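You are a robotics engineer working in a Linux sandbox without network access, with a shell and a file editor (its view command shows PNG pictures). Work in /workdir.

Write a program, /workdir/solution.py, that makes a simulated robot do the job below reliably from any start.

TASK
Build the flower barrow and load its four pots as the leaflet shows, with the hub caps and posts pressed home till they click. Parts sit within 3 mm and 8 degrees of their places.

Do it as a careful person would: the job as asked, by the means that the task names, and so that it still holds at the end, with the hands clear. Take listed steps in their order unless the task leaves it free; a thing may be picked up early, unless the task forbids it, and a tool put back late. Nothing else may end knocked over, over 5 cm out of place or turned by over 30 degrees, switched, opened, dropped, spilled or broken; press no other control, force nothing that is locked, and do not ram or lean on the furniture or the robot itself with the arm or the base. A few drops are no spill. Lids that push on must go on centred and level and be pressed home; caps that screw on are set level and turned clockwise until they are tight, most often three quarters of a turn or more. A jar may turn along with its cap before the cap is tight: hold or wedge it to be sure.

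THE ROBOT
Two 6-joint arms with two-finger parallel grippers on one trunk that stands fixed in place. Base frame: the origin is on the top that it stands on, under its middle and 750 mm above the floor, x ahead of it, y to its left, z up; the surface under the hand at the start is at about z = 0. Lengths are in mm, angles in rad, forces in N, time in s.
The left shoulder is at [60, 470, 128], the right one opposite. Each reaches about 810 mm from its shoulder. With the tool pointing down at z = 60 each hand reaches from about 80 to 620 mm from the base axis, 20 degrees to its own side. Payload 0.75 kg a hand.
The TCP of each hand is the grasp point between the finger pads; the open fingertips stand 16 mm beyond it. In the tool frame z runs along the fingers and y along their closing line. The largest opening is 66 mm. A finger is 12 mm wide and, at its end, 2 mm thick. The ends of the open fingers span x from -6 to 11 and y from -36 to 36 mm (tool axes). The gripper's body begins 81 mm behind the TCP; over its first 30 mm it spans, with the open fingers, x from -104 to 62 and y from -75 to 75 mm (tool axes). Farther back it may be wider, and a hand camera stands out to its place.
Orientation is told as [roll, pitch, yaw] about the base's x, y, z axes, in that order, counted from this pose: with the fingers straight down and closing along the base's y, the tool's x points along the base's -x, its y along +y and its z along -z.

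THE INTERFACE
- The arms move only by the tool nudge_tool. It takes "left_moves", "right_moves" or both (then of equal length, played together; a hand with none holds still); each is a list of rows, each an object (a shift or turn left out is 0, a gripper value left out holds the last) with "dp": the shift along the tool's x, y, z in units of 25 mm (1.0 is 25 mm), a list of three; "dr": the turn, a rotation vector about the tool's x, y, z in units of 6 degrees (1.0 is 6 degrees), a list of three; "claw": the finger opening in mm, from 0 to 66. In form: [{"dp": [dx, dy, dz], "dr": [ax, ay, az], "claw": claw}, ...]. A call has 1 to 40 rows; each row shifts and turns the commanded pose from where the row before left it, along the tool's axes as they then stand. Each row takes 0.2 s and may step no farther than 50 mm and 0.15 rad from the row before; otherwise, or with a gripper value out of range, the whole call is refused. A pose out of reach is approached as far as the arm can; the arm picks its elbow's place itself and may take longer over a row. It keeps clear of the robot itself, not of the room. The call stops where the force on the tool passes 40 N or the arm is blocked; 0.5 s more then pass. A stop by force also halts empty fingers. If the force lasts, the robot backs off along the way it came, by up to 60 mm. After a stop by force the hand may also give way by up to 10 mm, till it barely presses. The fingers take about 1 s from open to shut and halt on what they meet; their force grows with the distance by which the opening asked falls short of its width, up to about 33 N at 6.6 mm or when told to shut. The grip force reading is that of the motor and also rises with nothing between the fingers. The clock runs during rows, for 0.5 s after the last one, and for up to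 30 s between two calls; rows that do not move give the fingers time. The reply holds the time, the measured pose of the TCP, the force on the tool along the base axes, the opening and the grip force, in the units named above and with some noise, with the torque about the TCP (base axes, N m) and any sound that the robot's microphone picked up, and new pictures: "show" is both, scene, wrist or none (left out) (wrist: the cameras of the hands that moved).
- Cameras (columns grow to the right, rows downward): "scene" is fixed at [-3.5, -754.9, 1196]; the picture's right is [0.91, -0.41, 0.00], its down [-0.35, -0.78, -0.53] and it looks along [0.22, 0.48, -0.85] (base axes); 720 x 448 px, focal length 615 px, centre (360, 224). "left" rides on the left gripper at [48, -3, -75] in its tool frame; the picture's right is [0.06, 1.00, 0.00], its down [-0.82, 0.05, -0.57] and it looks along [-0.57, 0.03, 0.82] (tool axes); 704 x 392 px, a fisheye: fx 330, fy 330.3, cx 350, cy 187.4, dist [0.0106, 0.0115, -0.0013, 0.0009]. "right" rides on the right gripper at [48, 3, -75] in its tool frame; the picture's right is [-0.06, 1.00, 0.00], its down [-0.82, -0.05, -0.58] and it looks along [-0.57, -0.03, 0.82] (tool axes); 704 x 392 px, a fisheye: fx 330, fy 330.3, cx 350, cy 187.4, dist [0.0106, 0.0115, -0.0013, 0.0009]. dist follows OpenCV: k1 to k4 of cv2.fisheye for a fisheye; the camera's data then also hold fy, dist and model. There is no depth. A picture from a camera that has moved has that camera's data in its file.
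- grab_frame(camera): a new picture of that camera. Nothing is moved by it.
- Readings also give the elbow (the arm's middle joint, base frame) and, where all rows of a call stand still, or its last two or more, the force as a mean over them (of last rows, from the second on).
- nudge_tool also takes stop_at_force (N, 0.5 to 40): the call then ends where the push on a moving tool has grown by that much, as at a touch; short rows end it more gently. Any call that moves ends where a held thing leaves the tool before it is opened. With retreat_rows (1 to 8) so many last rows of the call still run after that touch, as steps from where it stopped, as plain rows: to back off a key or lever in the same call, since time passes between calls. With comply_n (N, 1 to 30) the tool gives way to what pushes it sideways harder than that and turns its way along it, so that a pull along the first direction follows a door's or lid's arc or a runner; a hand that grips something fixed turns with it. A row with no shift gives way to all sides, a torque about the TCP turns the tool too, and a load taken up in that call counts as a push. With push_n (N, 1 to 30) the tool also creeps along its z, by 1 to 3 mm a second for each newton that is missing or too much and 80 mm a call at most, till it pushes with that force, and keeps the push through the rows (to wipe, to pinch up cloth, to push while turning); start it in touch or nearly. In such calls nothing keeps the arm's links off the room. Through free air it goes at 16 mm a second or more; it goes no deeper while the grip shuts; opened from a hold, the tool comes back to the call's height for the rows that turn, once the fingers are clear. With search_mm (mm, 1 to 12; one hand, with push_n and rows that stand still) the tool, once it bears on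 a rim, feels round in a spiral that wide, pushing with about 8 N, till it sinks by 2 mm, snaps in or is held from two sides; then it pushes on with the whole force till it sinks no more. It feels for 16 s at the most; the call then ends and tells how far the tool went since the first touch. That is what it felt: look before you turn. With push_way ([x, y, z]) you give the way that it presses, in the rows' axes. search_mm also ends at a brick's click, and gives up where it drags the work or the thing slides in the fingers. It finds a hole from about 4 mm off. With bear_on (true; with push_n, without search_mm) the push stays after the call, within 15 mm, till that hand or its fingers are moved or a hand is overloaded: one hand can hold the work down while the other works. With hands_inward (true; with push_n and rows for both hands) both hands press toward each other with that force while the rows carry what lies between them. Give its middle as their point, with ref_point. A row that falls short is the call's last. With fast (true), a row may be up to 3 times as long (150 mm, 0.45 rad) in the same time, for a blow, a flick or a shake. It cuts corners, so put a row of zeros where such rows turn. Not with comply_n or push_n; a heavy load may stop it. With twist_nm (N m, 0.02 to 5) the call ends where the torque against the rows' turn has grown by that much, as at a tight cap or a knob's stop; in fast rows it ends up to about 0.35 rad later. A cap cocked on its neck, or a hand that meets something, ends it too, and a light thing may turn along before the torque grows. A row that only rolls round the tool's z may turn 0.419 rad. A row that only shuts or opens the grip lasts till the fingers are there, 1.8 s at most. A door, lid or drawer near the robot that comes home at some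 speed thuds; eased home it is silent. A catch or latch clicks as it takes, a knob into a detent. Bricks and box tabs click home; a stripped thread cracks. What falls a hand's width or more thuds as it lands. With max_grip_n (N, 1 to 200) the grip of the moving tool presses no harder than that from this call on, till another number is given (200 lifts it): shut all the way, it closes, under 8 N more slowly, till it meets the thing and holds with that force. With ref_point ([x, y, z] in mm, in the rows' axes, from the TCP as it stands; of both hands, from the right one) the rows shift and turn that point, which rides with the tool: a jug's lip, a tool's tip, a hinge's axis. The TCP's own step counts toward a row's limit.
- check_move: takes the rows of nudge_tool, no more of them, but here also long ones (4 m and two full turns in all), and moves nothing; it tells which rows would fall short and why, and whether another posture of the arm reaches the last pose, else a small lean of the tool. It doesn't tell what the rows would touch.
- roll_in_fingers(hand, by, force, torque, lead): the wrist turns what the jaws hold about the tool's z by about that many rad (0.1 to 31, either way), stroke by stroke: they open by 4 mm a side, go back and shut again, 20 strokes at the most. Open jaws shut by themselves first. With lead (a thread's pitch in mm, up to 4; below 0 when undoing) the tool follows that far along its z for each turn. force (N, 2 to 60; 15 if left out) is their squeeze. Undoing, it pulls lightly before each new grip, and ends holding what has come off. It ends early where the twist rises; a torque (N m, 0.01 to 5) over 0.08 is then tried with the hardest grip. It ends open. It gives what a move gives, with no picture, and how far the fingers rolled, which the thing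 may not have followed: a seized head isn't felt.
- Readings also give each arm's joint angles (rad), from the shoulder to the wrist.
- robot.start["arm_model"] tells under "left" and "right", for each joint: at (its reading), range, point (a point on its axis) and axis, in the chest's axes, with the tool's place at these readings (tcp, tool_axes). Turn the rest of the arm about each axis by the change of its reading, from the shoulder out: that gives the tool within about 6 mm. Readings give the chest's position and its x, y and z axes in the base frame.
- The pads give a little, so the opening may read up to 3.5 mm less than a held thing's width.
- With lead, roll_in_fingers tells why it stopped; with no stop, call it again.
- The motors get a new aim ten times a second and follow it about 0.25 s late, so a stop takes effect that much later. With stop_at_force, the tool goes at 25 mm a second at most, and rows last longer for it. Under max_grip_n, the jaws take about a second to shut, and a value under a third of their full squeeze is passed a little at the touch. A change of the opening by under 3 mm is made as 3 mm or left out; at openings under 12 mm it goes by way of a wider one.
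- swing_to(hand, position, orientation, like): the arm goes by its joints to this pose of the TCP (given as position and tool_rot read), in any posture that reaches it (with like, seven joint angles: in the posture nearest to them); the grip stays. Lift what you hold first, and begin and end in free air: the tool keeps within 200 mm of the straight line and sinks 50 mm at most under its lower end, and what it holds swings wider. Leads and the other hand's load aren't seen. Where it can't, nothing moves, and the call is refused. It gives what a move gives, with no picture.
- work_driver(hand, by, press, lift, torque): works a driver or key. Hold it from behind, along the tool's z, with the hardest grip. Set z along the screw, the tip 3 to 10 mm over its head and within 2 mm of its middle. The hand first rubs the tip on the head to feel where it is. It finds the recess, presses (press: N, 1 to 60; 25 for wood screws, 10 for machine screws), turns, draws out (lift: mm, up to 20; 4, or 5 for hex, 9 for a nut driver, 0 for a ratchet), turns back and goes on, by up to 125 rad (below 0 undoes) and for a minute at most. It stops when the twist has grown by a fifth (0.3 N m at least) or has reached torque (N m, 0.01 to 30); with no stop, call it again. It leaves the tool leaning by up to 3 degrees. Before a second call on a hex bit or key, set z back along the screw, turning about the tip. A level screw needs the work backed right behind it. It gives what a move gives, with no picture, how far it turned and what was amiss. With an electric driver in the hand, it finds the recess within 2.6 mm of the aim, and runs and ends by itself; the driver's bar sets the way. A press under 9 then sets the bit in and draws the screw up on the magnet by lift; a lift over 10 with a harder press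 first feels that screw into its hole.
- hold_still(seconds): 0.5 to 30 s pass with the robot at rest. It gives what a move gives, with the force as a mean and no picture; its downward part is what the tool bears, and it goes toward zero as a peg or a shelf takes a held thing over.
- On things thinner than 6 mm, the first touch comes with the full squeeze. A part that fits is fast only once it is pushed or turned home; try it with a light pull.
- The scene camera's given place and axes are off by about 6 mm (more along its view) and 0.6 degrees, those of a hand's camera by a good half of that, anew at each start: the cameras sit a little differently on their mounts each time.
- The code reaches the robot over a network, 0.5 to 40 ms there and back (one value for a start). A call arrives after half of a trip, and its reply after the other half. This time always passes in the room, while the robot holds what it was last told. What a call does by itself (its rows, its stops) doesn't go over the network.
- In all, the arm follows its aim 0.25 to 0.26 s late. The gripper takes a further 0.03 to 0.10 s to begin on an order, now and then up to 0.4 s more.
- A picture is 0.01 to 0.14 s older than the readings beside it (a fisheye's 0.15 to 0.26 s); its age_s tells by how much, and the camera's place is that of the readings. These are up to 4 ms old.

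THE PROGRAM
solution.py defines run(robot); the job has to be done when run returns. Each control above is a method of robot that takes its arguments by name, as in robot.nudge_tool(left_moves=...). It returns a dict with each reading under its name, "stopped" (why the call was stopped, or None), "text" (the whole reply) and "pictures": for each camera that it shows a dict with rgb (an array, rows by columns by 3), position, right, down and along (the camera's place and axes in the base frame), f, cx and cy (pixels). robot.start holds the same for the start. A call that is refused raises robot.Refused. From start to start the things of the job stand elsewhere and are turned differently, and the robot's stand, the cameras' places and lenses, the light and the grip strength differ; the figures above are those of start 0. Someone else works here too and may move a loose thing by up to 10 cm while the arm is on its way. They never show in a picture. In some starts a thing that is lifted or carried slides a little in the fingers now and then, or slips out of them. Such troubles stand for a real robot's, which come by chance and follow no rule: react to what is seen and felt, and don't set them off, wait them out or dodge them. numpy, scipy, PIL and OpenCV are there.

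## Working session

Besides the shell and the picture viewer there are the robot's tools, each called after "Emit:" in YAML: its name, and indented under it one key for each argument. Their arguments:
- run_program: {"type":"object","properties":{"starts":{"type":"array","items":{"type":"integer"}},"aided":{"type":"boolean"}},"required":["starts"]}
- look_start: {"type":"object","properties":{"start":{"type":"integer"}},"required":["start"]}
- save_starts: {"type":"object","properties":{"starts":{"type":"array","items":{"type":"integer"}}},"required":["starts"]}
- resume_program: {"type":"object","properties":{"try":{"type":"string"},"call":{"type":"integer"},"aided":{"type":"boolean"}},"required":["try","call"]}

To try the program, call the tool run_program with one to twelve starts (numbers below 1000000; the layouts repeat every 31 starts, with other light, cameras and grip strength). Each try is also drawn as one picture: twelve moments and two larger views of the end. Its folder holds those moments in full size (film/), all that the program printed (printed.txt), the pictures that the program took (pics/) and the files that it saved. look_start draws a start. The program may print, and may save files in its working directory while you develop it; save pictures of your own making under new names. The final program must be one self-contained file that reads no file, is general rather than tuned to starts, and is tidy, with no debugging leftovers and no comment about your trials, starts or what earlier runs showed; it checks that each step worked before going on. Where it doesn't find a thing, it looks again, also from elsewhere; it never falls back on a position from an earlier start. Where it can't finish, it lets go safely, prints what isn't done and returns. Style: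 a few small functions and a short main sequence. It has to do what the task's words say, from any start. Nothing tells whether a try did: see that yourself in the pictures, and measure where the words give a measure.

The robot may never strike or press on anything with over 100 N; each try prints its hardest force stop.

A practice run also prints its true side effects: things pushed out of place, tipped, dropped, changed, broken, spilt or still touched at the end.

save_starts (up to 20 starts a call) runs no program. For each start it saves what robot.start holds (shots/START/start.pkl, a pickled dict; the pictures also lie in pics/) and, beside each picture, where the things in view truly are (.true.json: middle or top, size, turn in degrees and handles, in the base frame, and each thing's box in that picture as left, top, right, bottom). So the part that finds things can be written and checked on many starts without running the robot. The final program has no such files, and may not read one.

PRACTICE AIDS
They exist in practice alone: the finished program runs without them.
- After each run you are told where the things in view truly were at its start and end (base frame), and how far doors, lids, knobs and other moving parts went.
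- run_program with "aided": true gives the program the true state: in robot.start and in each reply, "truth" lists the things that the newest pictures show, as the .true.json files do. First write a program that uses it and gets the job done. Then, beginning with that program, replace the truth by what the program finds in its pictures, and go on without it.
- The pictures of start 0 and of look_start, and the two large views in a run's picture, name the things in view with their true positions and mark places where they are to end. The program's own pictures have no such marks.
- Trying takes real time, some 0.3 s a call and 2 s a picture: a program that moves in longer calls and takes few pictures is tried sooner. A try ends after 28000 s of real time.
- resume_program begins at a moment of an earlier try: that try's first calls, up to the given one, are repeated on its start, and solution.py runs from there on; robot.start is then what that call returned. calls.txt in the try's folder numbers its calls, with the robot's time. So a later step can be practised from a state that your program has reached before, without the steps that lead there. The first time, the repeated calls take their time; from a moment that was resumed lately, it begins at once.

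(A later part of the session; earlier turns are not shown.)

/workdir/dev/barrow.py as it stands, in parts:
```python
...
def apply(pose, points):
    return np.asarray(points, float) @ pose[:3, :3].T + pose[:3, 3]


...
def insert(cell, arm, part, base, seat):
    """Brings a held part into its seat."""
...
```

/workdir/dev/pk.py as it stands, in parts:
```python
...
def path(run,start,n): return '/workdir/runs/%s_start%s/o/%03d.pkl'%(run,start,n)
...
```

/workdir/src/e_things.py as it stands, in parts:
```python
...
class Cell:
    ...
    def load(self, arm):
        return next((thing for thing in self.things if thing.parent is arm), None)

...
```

View /workdir/start0/pics/000_scene.png

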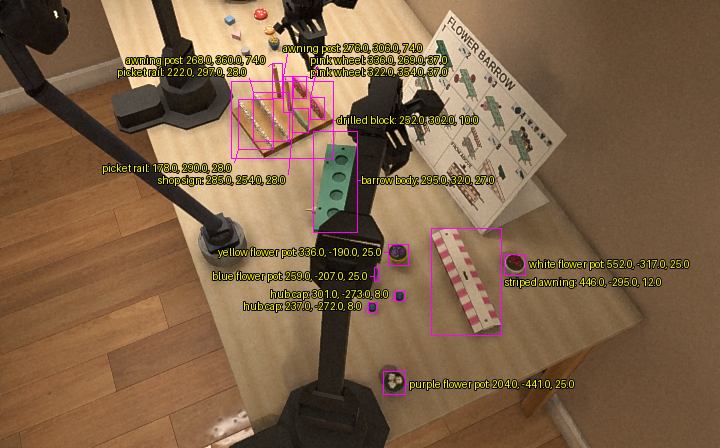

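```bash
cd /workdir && cat lv.sh sheet.py sv.py dev/base.py dev/leaf3.py dev/refit.py; ls runs; ls runs/011_start0 runs/011_start0/o | head -60; cat shots/0/pics/000_scene.true.json | head -c 2500
```

```text
#!/bin/sh
# lv.sh RUN START PATTERN NLINES
grep -A${4:-60} -m1 -e "$3" /workdir/runs/$1_start$2/log.txt | cut -c1-5,12- | sed -e 's/  */ /g' -e 's/\[ /[/g' -e 's/ \]/]/g' -e 's/-0\. /0 /g' -e 's/-0\.\]/0]/g' -e 's/est-true //' -e 's/rot \[[^]]*\] //' | cut -c1-${5:-150}
import sys,cv2,numpy as np,glob
d=glob.glob('/workdir/runs/'+sys.argv[1]+'*')[0] if '_' not in sys.argv[1] else '/workdir/runs/'+sys.argv[1].replace('_','_start')
args=[a for a in sys.argv[2:] if ':' not in a]; crop=[a for a in sys.argv[2:] if ':' in a]
ims=[cv2.imread(d+'/o/%03d.jpg'%int(a)) for a in args]
if crop: x0,y0,x1,y1=map(int,crop[0].split(':')); ims=[i[2*y0:2*y1,2*x0:2*x1] for i in ims]
for i,a in zip(ims,args): cv2.putText(i,a,(8,i.shape[0]-10),0,1.0,(255,255,255),2)
c=1 if len(ims)==1 else 2 if len(ims)<=4 or not crop else 3
while len(ims)%c: ims.append(ims[0]*0)
o=np.vstack([np.hstack(ims[i:i+c]) for i in range(0,len(ims),c)]); s=min(1,1500/o.shape[1])
cv2.imwrite('/workdir/v/a.png',cv2.resize(o,None,fx=s,fy=s,interpolation=cv2.INTER_AREA))
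import sys,cv2,numpy as np
# sv.py run_start:n ... -> montage of raw overlays, 3 columns
ims=[]
for a in sys.argv[1:]:
    r,n=a.split(':'); i=cv2.imread('/workdir/runs/%s/o/%03d.jpg'%(r.replace('_','_start'),int(n))); i=cv2.resize(i,(640,356),interpolation=cv2.INTER_AREA); cv2.putText(i,a,(4,350),0,.6,(255,255,255),1); ims.append(i)
c=3 if len(ims)>4 else 2
while len(ims)%c: ims.append(ims[0]*0)
cv2.imwrite('/workdir/v/a.png',np.vstack([np.hstack(ims[i:i+c]) for i in range(0,len(ims),c)]))
import numpy as np, cv2, pickle, time
from scipy.spatial.transform import Rotation as Rot
R0=np.diag([-1.,1,-1])
rad=np.radians
def rot(r): return Rot.from_euler('xyz',r).as_matrix()@R0
def rv(v): return Rot.from_rotvec(v).as_matrix()
def logR(R): return Rot.from_matrix(R).as_rotvec()
def Rz(a): return rv([0,0,a])
def Ry(a): return rv([0,a,0])
def Rx(a): return rv([a,0,0])
def T(R=np.eye(3),p=(0,0,0)):
    M=np.eye(4);M[:3,:3]=R;M[:3,3]=p;return M
def toolR(yaw,tilt=0,side=0):
    "yaw: heading of the tool's -x (deg); tilt>0: fingers point toward the heading (camera low)"
    return Rz(rad(yaw))@Ry(-rad(tilt))@Rx(rad(side))@R0
LIM=np.array([[-3.054,3.054],[-1.815,1.221],[0.035,3.106],[-3.054,3.054],[-1.83,2.199],[-3.054,3.054]])
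UP,OFF,FORE,HAND=305.94,0.1974,300.,200.
def fk(h,q):
    s=-1 if h=='left' else 1
    R=Rz(s*q[0])@Ry(q[1]); p=np.array([60,-s*470,128.])+R@np.array([60,0,300.])
    R=R@Ry(q[2]); p=p+R@[0,0,FORE]
    R=R@Rz(s*q[3])@Ry(q[4])@Rz(s*q[5])
    return T(R,p+R[:,2]*HAND)
def ik(h,p,R):
    s=-1 if h=='left' else 1
    w=np.array(p)-R[:,2]*HAND-[60,-s*470,128.]
    a=np.arctan2(w[1],w[0]); r=np.hypot(w[0],w[1]); d=np.linalg.norm(w)
    if d>UP+FORE-1: return None
    q2=np.arctan2(r,w[2])-np.arccos((UP**2+d*d-FORE**2)/(2*UP*d))-OFF
    q3=np.pi-np.arccos((UP**2+FORE**2-d*d)/(2*UP*FORE))+OFF
    M=(Rz(a)@Ry(q2+q3)).T@R
    e=Rot.from_matrix(M).as_euler('ZYZ')
    return np.array([s*a,q2,q3,s*e[0],e[1],s*e[2]])
def reach(h,p,R):
    q=ik(h,p,R)
    return q is not None and (q>LIM[:,0]+.03).all() and (q<LIM[:,1]-.03).all()
LOG=[]
class Arm:
    def __init__(s,robot,h):
        s.r=robot;s.h=h;s.upd(robot.start)
    def upd(s,o):
        s.o=o;s.p=np.array(o[s.h+'_position']);s.R=rot(o[s.h+'_tool_rot']);s.q=np.delete(o[s.h+'_joint angles'],2)
    def rows(s,rows,**k):
        o=s.r.nudge_tool(**{s.h+'_moves':rows},**k);s.upd(o);return o
    def go(s,p,R=None,claw=None,step=25,pad=0,quiet=True,**k):
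        p=np.array(p,float)
        if R is None: R=s.R
        v=logR(s.R.T@R)
        n=int(max(1,np.ceil(np.linalg.norm(p-s.p)/step),np.ceil(np.linalg.norm(v)/0.12)))
        rows=[];Rc=s.R.copy();d=(p-s.p)/n
        for i in range(n):
            row={'dp':list(Rc.T@d/25),'dr':list(np.degrees(v/n)/6)}
            if claw is not None: row['claw']=claw
            rows.append(row);Rc=Rc@rv(v/n)
        o=s.rows(rows+[{}]*pad,**k)
        e=s.p-p
        if not quiet or o['stopped'] or np.linalg.norm(e)>15: print(s.h,'cmd',p.round(1),'err',e.round(1),np.degrees(logR(s.R@R.T)).round(2),o['stopped'],o[s.h+'_force'],o['t'])
        return o
    def snap(s,name=''):
        o=s.rows([{}],show='wrist')
        pic=o['pictures'][s.h]
        LOG.append(dict(name=name,h=s.h,pic=pic,q=s.q,p=s.p,R=s.R,w=o[s.h+'_grip_width'],truth=o.get('truth'),t=o['t']))
        return pic
def dump():
    pickle.dump(LOG,open('log.pkl','wb'))
def things(robot,name): return [t for t in robot.start['truth'] if name in t['name']]
class CArm(Arm):
    "tracks the commanded pose"
    def __init__(s,robot,h):
        super().__init__(robot,h); s.cp=s.p.copy(); s.cR=s.R.copy()
    def go(s,p,R=None,claw=None,step=25,pad=0,**k):
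        p=np.array(p,float)
        if R is None: R=s.cR
        v=logR(s.cR.T@R)
        n=int(max(1,np.ceil(np.linalg.norm(p-s.cp)/step),np.ceil(np.linalg.norm(v)/0.12)))
        rows=[];Rc=s.cR.copy();d=(p-s.cp)/n
        for i in range(n):
            row={'dp':list(Rc.T@d/25),'dr':list(np.degrees(v/n)/6)}
            if claw is not None: row['claw']=claw
            rows.append(row);Rc=Rc@rv(v/n)
        o=s.rows(rows+[{}]*pad,**k);s.cp=p;s.cR=R
        if o['stopped']: print('STOP',o['stopped'])
        return o
    def err(s): return '%s %s'%((s.p-s.cp).round(1),np.degrees(logR(s.R@s.cR.T)).round(1))
def watchdog(sec):
    import threading,os,sys,_thread
    def bark():
        print('WATCHDOG',flush=True); _thread.interrupt_main(); time.sleep(20); os._exit(3)
    t=threading.Timer(sec,bark); t.daemon=True; t.start(); return t
def jac(h,q):
    M=fk(h,q); J=np.zeros((6,6))
    for i in range(6):
        N=fk(h,q+1e-5*np.eye(6)[i]); J[:,i]=np.r_[N[:3,3]-M[:3,3],logR(N[:3,:3]@M[:3,:3].T)]/1e-5
    return J
from pk import *
out=[]
for s in (7,8):
  ims=[]
  for f in sorted(glob.glob(f'/workdir/runs/011_start{s}/o/*.pkl'))[20:]:
    cell,arm,view,d=load(f); withhands(cell,arm,view); L=cell['leaflet']
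    u,v=np.meshgrid(np.arange(230,-230,-.5),np.arange(310,-15,-.5)); v=v/297.4
    P=B.apply(L.pose,np.dstack([135*v,u,265*v])); e=view.pose[:3,3]; c=P[::10,::10].reshape(-1,3)
    ok=view.shows(view.project(c))&(cell.cover(view,[L]).cast(e,B.unit(c-e),3)[0]>B.norm(c-e))
    ims.append((ok.mean(),B.sample(view.rgb,view.project(P))))
  ims.sort(key=lambda x:-x[0])
  for _,im in ims[:2]:
    im=im[...,::-1].astype(np.uint8).copy()
    for y in range(-200,201,50): cv2.line(im,((230-y)*2,0),((230-y)*2,14),(0,0,255)); cv2.line(im,((230-y)*2,636),((230-y)*2,650),(0,0,255))
    for z in range(0,301,50): cv2.line(im,(0,(310-z)*2),(14,(310-z)*2),(0,0,255))
    cv2.rectangle(im,(40,25),(880,620),(255,0,0)); out.append(im)
cv2.imwrite('/workdir/v/a.png',np.vstack([np.hstack(out[:2]),np.hstack(out[2:])]))
"""re-run the logged sightings of a run with the old and the new code"""
import sys,re,glob,pickle,collections,importlib,numpy as np,cv2
import barrow as N, barrow_v1 as O, wrap, pk
res=collections.defaultdict(list)
def cellof(B,d):
    r=pk.R(); r.start=pk._start; c=B.Cell(r)
    def kind(n): return B.POTS[n] if n in getattr(B,'POTS',{}) else getattr(B,[w for w in n.split() if isinstance(getattr(B,w.upper(),0),B.Kind)][0].upper())
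    c.things=[B.Thing(n,kind(n),L) for n,L,p in d['things']]
    for t,(n,L,p) in zip(c.things,d['things']): t.parent=c.left if p=='left' else c.right if p=='right' else c[p] if p else None
    for a,x in zip(c.arms,d['arms']): a.__dict__.update(x)
    return c
for dd in sorted(glob.glob('/workdir/runs/011_start*')):
    n=0; cnt=collections.Counter()
    for l in open(dd+'/log.txt'):
        m=re.search(r'LOOK #(\d+)',l)
        if m: n=int(m[1])
        m=re.search(r'(search|sight_load) (.*) q ',l)
        if not m or n<21: continue
        cnt[m[1]+m[2]]+=1
        if cnt[m[1]+m[2]]>4: continue
        d=pickle.load(open(dd+'/o/%03d.pkl'%n,'rb')); pic=dict(d['pic']); pic['rgb']=cv2.imdecode(pic['rgb'],1); row=[]
        for B in (O,N):
            c=cellof(B,d['cell']); arm=getattr(c,d['arm']); v=B.View(pic,d['pose']); t=c[m[2]]
            f=B.best_fit(v,t.kind.shape,t.pose,(4,4,1,1,1,2),c.cover(t,arm)); row+=[f.quality,f.count,f.pose]
        res[m[1]+' '+m[2].rstrip(' 12')].append([row[0],row[3],row[1],row[4],N.apart(row[2],row[5])])
        if row[3]<row[0]-.15 or N.apart(row[2],row[5])>1.5: print(dd[-7:],n,m[1],m[2],np.round(res[m[1]+' '+m[2].rstrip(' 12')][-1],2).tolist())
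np.set_printoptions(precision=2,suppress=True)
for k,v in sorted(res.items()): print('%-22s'%k,len(v),np.mean(v,0),np.min(v,0)[:2])
003_start2
004_start12
005_start14
006_start14
007_start14
007_start21
007_start3
008_start14
009_start14
010_start14
010_start25
010_start30
011_start0
011_start10
011_start11
011_start14
011_start16
011_start19
011_start21
011_start29
011_start4
011_start6
011_start7
011_start8
runs/011_start0:
calls.txt
film
film.png
log.txt
o
pics
printed.txt
solution.py
state_wheel1.pkl

runs/011_start0/o:
001.jpg
001.pkl
002.jpg
002.pkl
003.jpg
003.pkl
004.jpg
004.pkl
005.jpg
005.pkl
006.jpg
006.pkl
007.jpg
007.pkl
008.jpg
008.pkl
009.jpg
009.pkl
010.jpg
010.pkl
011.jpg
011.pkl
012.jpg
012.pkl
013.jpg
013.pkl
014.jpg
014.pkl
015.jpg
015.pkl
016.jpg
016.pkl
017.jpg
017.pkl
018.jpg
018.pkl
019.jpg
019.pkl
020.jpg
020.pkl
021.jpg
021.pkl
022.jpg
022.pkl
023.jpg
023.pkl
024.jpg
024.pkl
{"time_s": 0.0, "things": [{"name": "barrow body", "centre": [295.0, 32.0, 27.0], "size": [282.0, 80.0, 54.0], "yaw": 60.0, "tilt": 0, "foot_top_z": [0.0, 54.0], "box": [313, 131, 357, 232]}, {"name": "pink wheel", "centre": [322.0, 354.0, 37.0], "size": [58.0, 58.0, 8.0], "yaw": -81.0, "tilt": 90, "foot_top_z": [5.0, 69.0], "box": [293, 76, 306, 98]}, {"name": "picket rail", "centre": [178.0, 290.0, 28.0], "size": [170.0, 6.0, 32.0], "yaw": -81.0, "tilt": 0, "foot_top_z": [12.0, 45.0], "box": [238, 99, 273, 149]}, {"name": "pink wheel", "centre": [336.0, 269.0, 37.0], "size": [58.0, 58.0, 8.0], "yaw": -81.0, "tilt": 90, "foot_top_z": [5.0, 69.0], "box": [310, 97, 324, 119]}, {"name": "picket rail", "centre": [222.0, 297.0, 28.0], "size": [170.0, 6.0, 32.0], "yaw": -81.0, "tilt": 0, "foot_top_z": [12.0, 45.0], "box": [253, 92, 289, 141]}, {"name": "white flower pot", "centre":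 [552.0, -317.0, 25.0], "size": [43.0, 43.0, 50.0], "yaw": -94.0, "tilt": 0, "foot_top_z": [0.0, 50.0], "box": [504, 254, 525, 275]}, {"name": "blue flower pot", "centre": [259.0, -207.0, 25.0], "size": [43.0, 43.0, 50.0], "yaw": -89.0, "tilt": 0, "foot_top_z": [0.0, 50.0], "box": [374, 267, 379, 281]}, {"name": "yellow flower pot", "centre": [336.0, -190.0, 25.0], "size": [43.0, 43.0, 50.0], "yaw": 88.0, "tilt": 0, "foot_top_z": [0.0, 50.0], "box": [388, 244, 408, 265]}, {"name": "purple flower pot", "centre": [204.0, -441.0, 25.0], "size": [43.0, 43.0, 50.0], "yaw": -74.0, "tilt": 0, "foot_top_z": [0.0, 50.0], "box": [383, 371, 405, 394]}, {"name": "striped awning", "centre": [446.0, -295.0, 12.0], "size": [244.0, 59.0, 23.0], "yaw": -97.0, "tilt": 0, "foot_top_z": [0.0, 23.0], "box": [431, 228, 501, 335]}, {"name": "shop sign", "centre": [285.0, 254.0, 28.0], "size": [70.0, 4.0, 33.0], "yaw": -81.0, "tilt": 0, "foot_top_z": [11.0, 44.0], "box": [292, 108, 308, 132]}, {"name": "hub cap", "centre": [301.0, -273.0, 8.0], "size": [18.0, 18.0, 16.0], "yaw": -86.0, "tilt": 0, "foot_top_z": [0.0, 16.0], "box": [395, 291, 404, 301]}, {"name": "awning post", "centre": [268.0, 360.0, 74.0], "size": [12.0, 12.0, 124.0], "yaw": -81.0, "tilt": 0, "foot_top_z": [12.0, 136.0], "box": [272, 63, 282, 98]}, {"name": "hub cap", "centre": [237.0, -272.0, 8.0], "size": [18.0, 18.0, 16.0], "yaw": 31.0, "tilt": 0, "foot_top_z": [0.0, 16.0], "box": [368, 302, 376, 312]}, {"name": "awning post", "centre": [276.0, 306.0, 74.0], "size": [12.0, 12.0, 124.0], "yaw": -81.0, "tilt": 0, "foot_top_z": [12.0, 136.0
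```

```bash
cd /workdir && ./lv.sh 011 0 "JOB wheel 1" 110 170; cat runs/011_start0/printed.txt | head -20
```

```text
 66 === JOB wheel 1 real 184s cpu 11s
 66 pick_up left wheel 1 [3.5 31. 0] 8
 67 claw l 66 -> 65.9 F [-0.4 1.3 -2.1]
 68 move l 10 to [333.7 284.6 122.] err [-0.9 -1.8 1.5] F [2.7 -2.1 0.4] w 65.9 
 69 LOOK #22 left
 69 search block q 0.89 n 49 moved [3. 3. -0.2 0 0.2 0] [[3.5 -2.6 -0.2] yaw -0.0 tilt 0.2/0]
 69 search wheel 1 q 0.70 n 119 moved [0 -0.2 0.2 0.3 0.3 0.] [[3.5 -2.9 -0.6] yaw 0.2 tilt 90.3/90]
 70 claw l 22 -> 21.6 F [1.3 -1.3 -0.4]
 71 move l 5 to [339.4 266. 78.9] err [3. -0.5 3.2] F [0.6 -0.6 1.8] w 21.6 
 72 move l 1 to [339.4 266. 78.9] err [1.2 -0.2 0.7] F [2.8 -2.1 0.3] w 21.6 
 73 move l 2 to [339.5 266. 56.4] err [0.2 -0.4 1.3] F [0.6 -0.2 1.5] w 21.6 
 74 claw l 0 -> 7.1 F [0.9 -0.7 4.9]
 75 move l 4 to [339.3 265.5 70.8] err [0.5 -0.2 -1.3] F [1.1 -0.2 -1.8] w 7.1 
 76 move l 3 to [339.8 265.3 94.5] err [0.8 -0.3 -0.8] F [-0.3 -0.1 -2.4] w 7.1 
 76 steady right [58.5 0. 67.8] 16
 77 move r 14 to [298.5 -27.4 129.4] err [-2.3 2.4 -2.] F [-4.3 -4.7 -1.5] w 65.9 
 78 LOOK #23 right
 78 search body q 0.80 n 234 moved [-0.6 0.5 0.1 0.1 0.1 -0.5] [[4.6 -1.4 0.1] yaw -0.1 tilt 0.1/0]
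 79 claw r 0 -> 0.0 F [-2.2 -3.4 -0.7]
 80 move r 6 to [277.6 -22. 68.1] err [-1.9 -0.6 -2.7] F [1.1 1.2 1.3] w 0.0 
 81 move r 1 to [277.6 -22. 68.1] err [2.9 0.1 -0.1] F [-0.3 -0.4 -1.8] w 0.0 
 82 move r 5 to [277.6 -22. 60.1] err [-0.2 -0.5 2.2] F [3.9 2.7 21.1] w 0.0 push [0 0 -16.]
 82 insert left wheel 1 body [-55. 56.3 30.]
 83 move l 12 to [197. 84.1 85.4] err [-2.5 -0.9 0.3] F [-1.1 3.4 -0.9] w 7.1 
 84 LOOK #24 left
 84 sight_load wheel 1 q 0.96 n 130 moved [-0.6 1. -0.1 0.5 0.3 -0.7] [[4.4 -3.5 0.5] yaw 0.4 tilt 90.7/91]
 84 search body q 0.83 n 218 moved [0.5 -2.2 -0.6 -0.4 -0.2 0.5] [[4.5 -3.2 -0.5] yaw 0.4 tilt 0.5/0]
 84 -> look True offsets [1.1 37.8 25.3]
 84 peck 7 [0 0]
 85 move l 4 to [194.6 78.1 48.1] err [-0.1 0.6 0.1] F [0. 0 6.4] w 7.1 
 86 LOOK #25 left
 86 sight_load wheel 1 q 0.87 n 125 moved [-0.2 0.3 0. 0. -0.2 -0.3] [[3.7 -2.7 0.1] yaw 0.1 tilt 90.7/90]
 86 search body q 0.82 n 166 moved [-0.5 -0.2 0.1 0. 0.2 -0.2] [[4.1 -3.4 -0.4] yaw 0.2 tilt 0.4/0]
 86 -> look True offsets [-0.2 0. 21.5]
 87 move l 5 to [193. 72.3 48.2] err [-0.2 -2.4 4.5] F [-0.9 6.8 -2.9] w 7.1 push [-1.8 -6.8 0.]
 87 offsets [-0.5 4.5 12.4]
 88 LOOK #26 left
 88 sight_load wheel 1 q 0.84 n 120 moved [-0.6 0.7 0.2 -0.2 0 -0.8] [[4.3 -2.9 0.7] yaw 0.3 tilt 90.7/90]
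 88 search body q 0.78 n 141 moved [-0.3 -2.3 0 0.1 0.1 1.5] [[3.4 -3. -0.5] yaw -0.3 tilt 0.3/0]
 88 -> look True offsets [-3.2 5.3 15.9]
 89 move l 3 to [191.3 75.8 47.7] err [1.9 0.5 0.4] F [1.2 -4.6 1.1] w 7.1 
 89 -> peck False offsets [-1.7 0.4 22.8]
 89 peck 7 [0 0]
 90 move l 1 to [191.1 74.8 47.7] err [1.6 1.1 0.6] F [-1.1 3.9 -0.7] w 7.1 
 91 move l 1 to [191.1 74.8 47.7] err [0.7 0.3 0.5] F [2.3 -3. 1.4] w 7.1 
 92 LOOK #27 left
 92 sight_load wheel 1 q 0.87 n 123 moved [-0.3 0.4 -0.1 0.1 0.1 -0.5] [[5.1 -3.1 1.2] yaw -0.1 tilt 90.2/90]
 92 search body q 0.79 n 160 moved [-0.3 -0.4 -0.3 0 0.2 0] [[4.1 -3.4 -0.8] yaw -0.4 tilt 0.4/0]
 92 -> look True offsets [-0.8 1. 21.7]
 93 move l 1 to [190.4 73.2 47.2] err [1.8 0.4 1.3] F [-1.3 5.3 2.5] w 7.1 
 94 move l 1 to [190.4 73.2 47.2] err [1.3 -0.1 1.1] F [-0.1 5.2 4.4] w 7.1 
 95 move l 1 to [190.4 73.2 47.2] err [1.3 -0.7 1.] F [1.8 1. 15.9] w 7.1 
 96 move l 1 to [190.4 73.2 47.2] err [1.1 -0.5 0.9] F [2.6 -0.4 12.7] w 7.1 
 97 move l 5 to [189.4 68.8 47.3] err [-2.1 -3.4 3.3] F [-0.1 5.3 -7.3] w 7.1 push [-1.6 -6.8 0.]
 97 offsets [1.2 3.3 10.9]
 98 LOOK #28 left
 98 sight_load wheel 1 q 0.78 n 110 moved [-0.8 0.9 0.2 -0.4 0.3 -1.1] [[5.8 -3.8 1.5] yaw 0.6 tilt 90.8/90]
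 98 search body q 0.73 n 134 moved [-0.6 -2.7 0.1 -0.1 0.1 1.9] [[4.1 -3.1 -0.7] yaw -0.4 tilt 0.6/0]
 98 -> look True offsets [-2.1 4.1 14.8]
 99 move l 3 to [186.4 71.9 46.5] err [-0.9 0 0.6] F [1.6 -4.6 0.] w 7.1 
 99 -> peck False offsets [0.9 0.6 21.8]
 99 peck 7 [0 0]
 100 LOOK #29 left
 100 sight_load wheel 1 q 0.94 n 131 moved [0.4 -0.2 -0.4 0.5 -0.1 0.5] [[4.8 -3.4 0.8] yaw -0.5 tilt 91.0/91]
 100 search body q 0.80 n 168 moved [-0.4 -0.5 -0.3 0.1 0 0.2] [[3.7 -3.5 -1.] yaw -0.2 tilt 0.5/0]
 100 -> look True offsets [0.7 0.5 22.3]
 101 move l 1 to [185.4 69. 46.5] err [-1. 0.9 0.4] F [-0.9 6. 4.8] w 7.1 
 102 move l 1 to [185.4 69. 46.5] err [-0.4 0. 0.5] F [0.7 -3.6 1.1] w 7.1 
 103 move l 5 to [184.5 64.6 46.6] err [-1.4 -2.9 2.7] F [1.4 4.4 -6.7] w 7.1 push [-1.4 -6.9 0.]
 103 offsets [0.7 2.7 11.7]
 104 LOOK #30 left
 104 sight_load wheel 1 q 0.84 n 126 moved [-0.7 1. 0.2 -0.3 0.3 -1.] [[5.1 -3.2 2.1] yaw 0.7 tilt 90.6/90]
 104 search body q 0.82 n 150 moved [-0.1 -1.9 0.1 0.1 0. 1.4] [[3.3 -3.8 -0.9] yaw 0.2 tilt 0.5/0]
 104 -> look True offsets [-1.5 3.6 14.6]
 105 move l 2 to [182.8 68.6 45.9] err [-0.9 -0.7 1.1] F [1.4 -4.7 0.8] w 7.1 
 105 -> peck False offsets [0.8 1.1 21.]
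 106 move l 2 to [183.3 71.5 80.9] err [-0.6 -0.9 -2.3] F [-0.3 0.1 -2.6] w 7.1 
 107 LOOK #31 left
 107 sight_load wheel 1 q 0.86 n 131 moved [0.2 -0.3 0 0.1 -0.1 0.3] [[4.8 -3.9 1.3] yaw 0.0 tilt 90.4/90]
 107 search body q 0.82 n 212 moved [0.1 -0.6 0.1 -0.3 -0.5 0.5] [[3.2 -4. -0.6] yaw -0.3 tilt 0.5/0]
 107 -> look True offsets [-0.6 33.6 24.4]
 107 peck 7 [0 0]
 108 move l 3 to [181.7 66.9 45.4] err [-0.5 0.1 1.5] F [-0.1 1.4 12.9] w 7.1 
 109 move l 1 to [181.7 66.9 45.4] err [-0.2 -0.3 1.5] F [0.2 -2.4 3.4] w 7.1 
 110 LOOK #32 left
 110 sight_load wheel 1 q 0.80 n 120 moved [-0.7 0.8 0.1 -0.2 0.2 -1.1] [[6.2 -2.9 2.] yaw 0.2 tilt 90.6/90]
 110 search body q 0.83 n 171 moved [0.4 0.5 -0.1 0.2 0.1 0.] [[3.8 -3.6 -0.8] yaw -0.2 tilt 0.3/0]
 110 -> look True offsets [-0.2 2. 20.3]
 111 move l 1 to [181.5 65.7 44.8] err [0.9 0. 2.2] F [-2.5 7.1 8.2] w 7.1 
 112 move l 1 to [181.5 65.7 44.8] err [0.9 -0.8 2.2] F [0.1 2.5 20.] w 7.1 
 113 move l 1 to [181.5 65.7 44.8] err [0.8 -0.5 2.2] F [1.3 -0.5 18.9] w 7.1 
 114 move l 1 to [181.5 65.7 44.8] err [0.7 -0.4 2.2] F [1.5 0.7 17.6] w 7.1 
 115 move l 5 to [180.8 61.2 44.9] err [-0.2 -2.1 3.2] F [1.7 7.5 -2.5] w 7.1 push [-1.1 -6.9 0.]
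 115 offsets [-0.2 3.2 12.7]
 116 LOOK #33 left
 116 sight_load wheel 1 q 0.70 n 121 moved [-0.5 0.7 0. -0.3 0.5 3.1] [[6.6 -3.9 2.3] yaw 1.3 tilt 90.8/90]
 116 search body q 0.79 n 145 moved [-0.3 -1.1 0.1 0.1 0.2 0.8] [[3.4 -3.4 -0.8] yaw -0.4 tilt 0.5/0]
 116 -> look True offsets [-2.1 3.9 14.1]
 117 move l 3 to [178.5 66.8 43.4] err [-0.8 -3.5 3.3] F [2. -5.6 5.1] w 7.1 
 117 -> peck False offsets [0.9 2.3 18.1]
 117 peck 7 [0 0]
 118 move l 1 to [178.3 65.8 43.4] err [-0.6 -2.7 3.2] F [-1.6 3.7 13.] w 7.1 
 119 move l 1 to [178.3 65.9 43.4] err [-0.5 -2.5 3.2] F [-0.6 -1.8 20.1] w 7.1 
 120 LOOK #34 left
 120 sight_load wheel 1 q 0.18 n 31 moved [-13.6 5.3 0.1 0.3 -0.5 0.3] [[18.9 -5.1 8.2] yaw 2.1 tilt 91.3/92]
 120 search body q 0.83 n 166 moved [-0.1 -0.2 -0.1 0 0. -0.1] [[3.3 -3.6 -1.] yaw -0.5 tilt 0.5/0]
 120 -> look True offsets [0.8 2.4 18.5]
 121 move l 1 to [178.1 64.3 43.3] err [-0.1 -1.2 3.4] F [-1.8 2.7 16.7] w 7.1 
 122 move l 1 to [178.1 64.3 43.3] err [-0.1 -2.1 3.3] F [-1.6 1.2 27.7] w 7.1 
 123 move l 1 to [178.1 64.3 43.3] err [1.4 -1.6 1.9] F [-0.8 -1.6 28.8] w 7.1 
 124 move l 1 to [178.1 64.3 43.3] err [1.3 -1.4 1.8] F [1. 1.6 17.7] w 7.1 
LEAF 0 (618.0, 2.0, -86.0)
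EXC Trouble('there is no way to fit the wheel 1') | jobs 0 [] calls 273 looks 60 t 628 real 835 cpu 71
```

```bash
cd /workdir && ./lv.sh 011 14 "JOB wheel 1" 130 170 | tail -95
```

```text
 91 move l 1 to [306.5 -46.3 48.8] err [0.6 -0.3 0.7] F [4.2 -8.4 0.3] w 7.3 
 92 move l 5 to [306.5 -41.8 48.8] err [0.5 0.3 -0.2] F [2.1 -10.4 12.1] w 7.3 push [0 7. 0.]
 92 offsets [0.5 -0.2 14.8]
 93 move l 13 to [306.5 -41.8 48.8] err [-0.1 2.7 0.1] F [-6.1 8.4 2.] w 7.3 push [0 7. 0.]
 93 offsets [-0.3 0.1 12.1]
 94 LOOK #26 left
 94 sight_load wheel 1 q 0.88 n 133 moved [-0.1 0.3 0.1 -0.5 0.2 -0.2] [[1.2 0.8 1.6] yaw -0.6 tilt 90.1/91]
 94 search body q 0.72 n 104 moved [0.2 -0.1 -0.3 0. 0.2 0.1] [[1.2 2.5 0] yaw 0.2 tilt 0.2/0]
 94 -> look True offsets [-0.2 0.5 12.6]
 94 -> peck True offsets [-0.2 0.5 12.6]
 94 push_home [3.5] [0 0]
 95 move l 6 to [306.1 -26.6 49.] err [0.3 -0.5 0.3] F [-0.2 -1.5 -0.2] w 7.3 push [0 3.5 0.]
 95 offsets [0.1 0.9 0.6]
 96 move l 1 to [306.4 -27.1 49.3] err [-0.2 -2.6 0.5] F [1.3 -3.1 -5.2] w 7.3 push [0 1. 0.]
 96 offsets [0 1.4 3.4]
 96 -> push_home False offsets [0 1.4 3.4]
 97 LOOK #27 left
 97 sight_load wheel 1 q 0.89 n 131 moved [0.1 -0.1 0 0.1 -0.1 0.2] [[1.4 0.8 1.5] yaw -0.5 tilt 89.3/90]
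 97 search body q 0.66 n 95 moved [-0.1 0.2 0.1 -0.1 0.1 0.1] [[1.2 2.2 0.] yaw 0.3 tilt 0.4/0]
 97 -> look True offsets [-0.1 1.3 3.4]
 97 let_go left wheel 1 body
 98 claw l 14.3 -> 14.3 F [1.2 -2.6 -2.]
 99 move l 5 to [306.4 -31.6 82.8] err [0.2 -1. 7.6] F [-1.4 3.2 -2.4] w 14.3 
 100 move l 4 to [306.4 -32. 130.4] err [-0.2 0.3 -2.6] F [-4. 7.2 -2.2] w 14.3 
 101 LOOK #28 left
 101 search wheel 1 q 0.91 n 200 moved [-0.3 0.3 3.3 -1. 0.6 0.] [[1.2 2. 1.5] yaw -0.1 tilt 89.2/90]
 102 move l 15 to [246.5 420. 279.] err [-4.1 0.7 -1.1] F [1.6 -0.8 1.6] w 14.3 
 103 move r 1 to [201.9 29.1 61.1] err [3. 2.1 5.4] F [-0.4 -1.7 -1.5] w 0.0 push [0. 0. 0.]
 104 move r 5 to [197.6 31.1 115.5] err [1.4 0.4 -3.9] F [0.2 -0.2 -2.] w 0.0 
 104 === JOB wheel 2 real 268s cpu 12s
 105 move r 16 to [246.5 -420. 279.] err [0.8 1.2 -0.7] F [2.8 1.2 1.6] w 0.0 
 105 pick_up left wheel 2 [-24.4 19.4 0.] 8
 106 claw l 66 -> 65.6 F [1.6 -0.1 0.6]
 107 move l 11 to [425.6 353.8 114.3] err [1.1 -0.3 -3.3] F [0.6 0.5 1.6] w 65.6 
 108 LOOK #29 left
 108 search block q 0.87 n 82 moved [0.2 -2.9 -1.3 0.3 0 -0.5] [[-0.7 2.2 -1.3] yaw -0.0 tilt 0.3/0]
 108 search wheel 2 q 0.93 n 166 moved [0.6 -2.3 -0.4 -0.9 0.5 0.] [[-0.7 1.4 -3.2] yaw 0.5 tilt 89.4/90]
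 109 claw l 22 -> 22.4 F [1.2 0.1 1.2]
 110 move l 4 to [419.3 342.1 66.7] err [0.4 -0.2 -1.2] F [0.7 0.7 1.4] w 22.4 
 111 move l 2 to [416.2 333.7 47.9] err [-0.8 1.6 0.4] F [1.2 0.1 1.8] w 22.4 
 112 move l 1 to [416.2 333.7 47.9] err [1.6 -0.5 1.9] F [-3.6 0.1 0.1] w 22.4 
 113 move l 1 to [416.2 333.7 47.9] err [-2.2 0.1 -2.5] F [1.2 -0.5 1.1] w 22.4 
 114 claw l 0 -> 7.3 F [0.3 -0.4 1.9]
 115 move l 4 to [412.7 334.1 59.4] err [2.9 1. 2.1] F [-0.7 0.2 -2.6] w 7.3 
 116 move l 3 to [415.6 335.1 86.5] err [3.2 1.3 3.2] F [-0.5 0.1 -2.5] w 7.3 
 116 steady right [112.4 4.4 69.] 16
 117 claw r 66 -> 65.6 F [1.3 0.6 1.]
 119 move r 22 to [135.2 20.7 132.3] err [1.9 0.8 2.4] F [-0.2 -3.8 -0.5] w 65.6 
 120 LOOK #30 right
 120 search body q 0.83 n 186 moved [0.6 0.1 0.4 -0.1 0.3 0.] [[0.5 2. 0.3] yaw 0.3 tilt 0.7/0]
 121 claw r 0 -> 0.0 F [0.1 -2.2 0.2]
 122 move r 6 to [142.2 28.4 66.7] err [2.2 0.9 0.8] F [-0.5 0.4 1.4] w 0.0 
 123 move r 5 to [142.2 28.4 58.7] err [0.3 -0.7 0.3] F [0. 4.3 20.7] w 0.0 push [0 0 -16.]
 123 insert left wheel 2 body [-55. -56.3 30.]
 125 move l 27 to [304.3 60.8 82.6] err [8.8 4.6 -0.9] F [0.9 7.4 1.7] w 7.3 
 126 LOOK #31 left
 126 sight_load wheel 2 q 0.91 n 103 moved [-0.7 1.5 0 0. 0.2 0.9] [[0.9 1.1 0.7] yaw 0.2 tilt 90.4/90]
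 126 search body q 0.82 n 227 moved [1.8 6.9 1.7 0.7 -0.1 -2.2] [[1.1 2.4 1.7] yaw 0.1 tilt 0.7/0]
 126 -> look True offsets [-17.8 31. 12.2]
 126 peck 7 [0 0]
 127 !! stopped in row 7 (left hand): the force on the tool passed its limit at 44 N (the readings are from after the stop); the commanded pose is now the measured one st
 127 move l 4 to [303.6 56.5 47.4] err [14.2 3.7 31.7] F [2.2 14.8 38.9] w 7.3 
 127 TROUBLE the left arm was stopped in row 7 (left hand): the force on the tool passed its limit at 44 N (the readings are from after the stop); the commanded pose is n
 127 recover wheel 2
 128 move l 4 to [317.8 60.2 119.] err [-2.8 -2.4 13.7] F [-0.2 0.3 -2.5] w 7.3 
 129 move r 4 to [142.4 27.7 99.] err [-0.2 7.8 25.4] F [0.5 0. -2.2] w 0.0 
 130 claw r 66 -> 65.9 F [0.1 0.4 -2.]
 132 move l 20 to [246.5 420. 279.] err [-5.4 -0.4 8.] F [2.1 -0.8 1.9] w 7.3 
 134 move r 22 to [246.5 -420. 279.] err [-0.9 -3. -3.3] F [2.5 0.9 1.8] w 65.9 
 134 find
 135 move r 11 to [243.9 -85.5 251.4] err [-0.5 -4.9 21.5] F [-1.9 -4.6 -3.1] w 65.9 
 136 LOOK #32 right
 136 truth body [226.0, 17.0, 27.0]
 136 make_room
 136 TROUBLE there is no room to work on the barrow
 136 recover wheel 2
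 137 move l 4 to [241.1 419.6 327.] err [-3. -1.3 5.1] F [-1.5 1. -3.2] w 7.3 
 138 move r 4 to [243.3 -90.2 313.] err [-3.3 -6.5 17.] F [-2.2 -4.7 -4.3] w 65.9 
 139 claw r 66 -> 65.9 F [-1.4 -2.4 -1.8]
 140 move l 2 to [246.5 420. 279.] err [-5.2 -3.4 3.4] F [2.3 -0.2 2.] w 7.3 
 141 move r 11 to [246.5 -420. 279.] err [0.9 -3.9 -3.4] F [2.5 0.5 2.] w 65.9 
 141 find
 142 move r 10 to [267.5 -134.6 329.3] err [-3.7 -10.3 15.] F [-2.3 -3.1 -3.9] w 65.9 
 143 LOOK #33 right
 143 truth body [226.0, 17.0, 27.0]
 143 make_room
 143 TROUBLE there is no room to work on the barrow
 143 recover wheel 2
 144 move l 4 to [241.3 416.6 322.4] err [-0.5 -0.8 5.4] F [-1.7 0.4 -3.2] w 7.3 
 145 move r 4 to [263.9 -144.8 384.5] err [-5.4 -10.2 13.3] F [-2.4 -3.5 -4.8] w 65.9 
 146 claw r 66 -> 65.9 F [-2.4 -3.3 -5.]
 147 move l 2 to [246.5 420. 279.] err [0.6 1. 4.5] F [2.2 -0.2 2.] w 7.3 
 148 move r 10 to [246.5 -420. 279.] err [0.2 -3.8 -1.8] F [2.5 0.7 2.2] w 65.9 
 148 find
 149 move r 10 to [223.1 -136.4 252.4] err [-4.9 -2. 14.5] F [-1.1 -3. -2.2] w 65.9 
```

```bash
cd /workdir && python sheet.py 011_0 25 32 200:60:560:392
```

```text
(no output)
```

View /workdir/v/a.png

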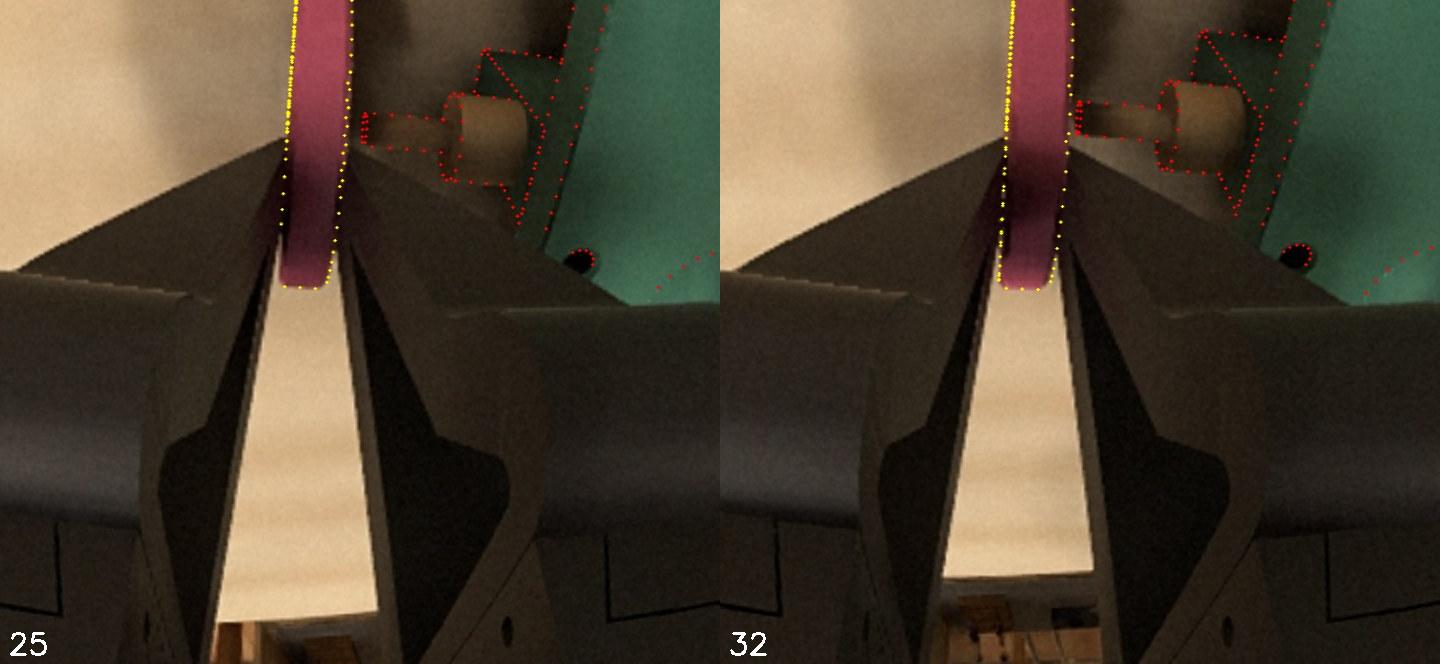

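```bash
cd /workdir && python sheet.py 011_0 24 25 28 32 33 280:0:420:230
```

```text
(no output)
```

View /workdir/v/a.png

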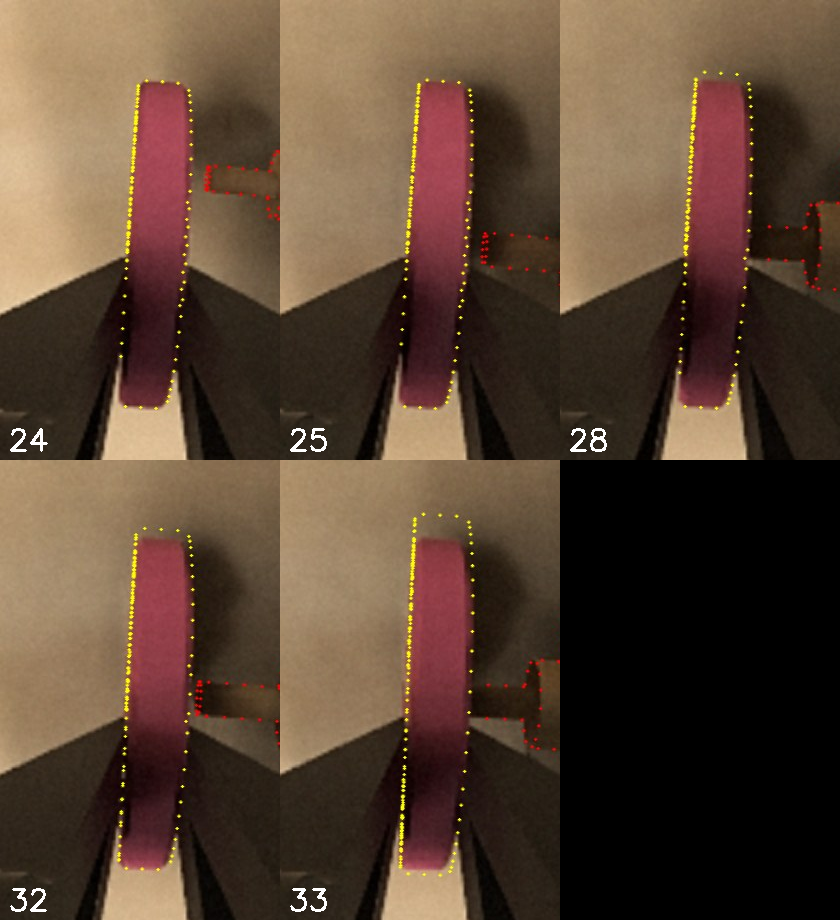

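```bash
cd /workdir && cat > /tmp/h.py <<'E'
import sys; sys.path.insert(0,'/workdir/dev')
import pickle,numpy as np, barrow_v1 as O
np.set_printoptions(precision=1,suppress=True)
class R: pass
r=R(); r.start=pickle.load(open('/workdir/shots/0/start.pkl','rb'))
for n in range(23,36):
    d=pickle.load(open('/workdir/runs/011_start0/o/%03d.pkl'%n,'rb'))
    a=O.Arm(r,'right'); a.__dict__.update(d['cell']['arms'][1])
    b=[t for t in d['truth'] if t['name']=='barrow body']
    print(n,O.apply(a.pose,O.PINCH),a.force,b and (b[0]['centre'],b[0]['yaw']))
E
python /tmp/h.py; sed -n 82,90p runs/011_start0/calls.txt | cut -c1-300
```

```text
23 [296.2 -24.8 127.4] [-4.4 -5.4 -1.2] ([245.0, -13.0, 27.0], -15.0)
24 [277.4 -22.5  62.3] [ 3.9  2.7 21.1] ([245.0, -13.0, 27.0], -15.0)
25 [277.4 -22.5  62.3] [ 3.9  2.7 21.1] ([245.0, -13.0, 27.0], -15.0)
26 [277.4 -22.5  62.3] [ 3.9  2.7 21.1] ([245.0, -15.0, 27.0], -13.0)
27 [277.4 -22.5  62.3] [ 3.9  2.7 21.1] ([244.0, -15.0, 27.0], -13.0)
28 [277.4 -22.5  62.3] [ 3.9  2.7 21.1] ([243.0, -17.0, 27.0], -11.0)
29 [277.4 -22.5  62.3] [ 3.9  2.7 21.1] ([243.0, -17.0, 27.0], -11.0)
30 [277.4 -22.5  62.3] [ 3.9  2.7 21.1] ([243.0, -18.0, 27.0], -10.0)
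31 [277.4 -22.5  62.3] [ 3.9  2.7 21.1] ([243.0, -18.0, 27.0], -9.0)
32 [277.4 -22.5  62.3] [ 3.9  2.7 21.1] ([243.0, -18.0, 27.0], -9.0)
33 [277.4 -22.5  62.3] [ 3.9  2.7 21.1] ([243.0, -19.0, 27.0], -8.0)
34 [277.4 -22.5  62.3] [ 3.9  2.7 21.1] ([243.0, -19.0, 27.0], -8.0)
35 [277.4 -22.5  62.3] [ 3.9  2.7 21.1] ([243.0, -19.0, 27.0], -8.0)
82 227.8 s nudge_tool
83 233.7 s nudge_tool
84 234.6 s nudge_tool
85 236.7 s nudge_tool
86 237.6 s nudge_tool
87 239.8 s nudge_tool
88 240.8 s nudge_tool
89 242.6 s nudge_tool
90 243.9 s nudge_tool
```

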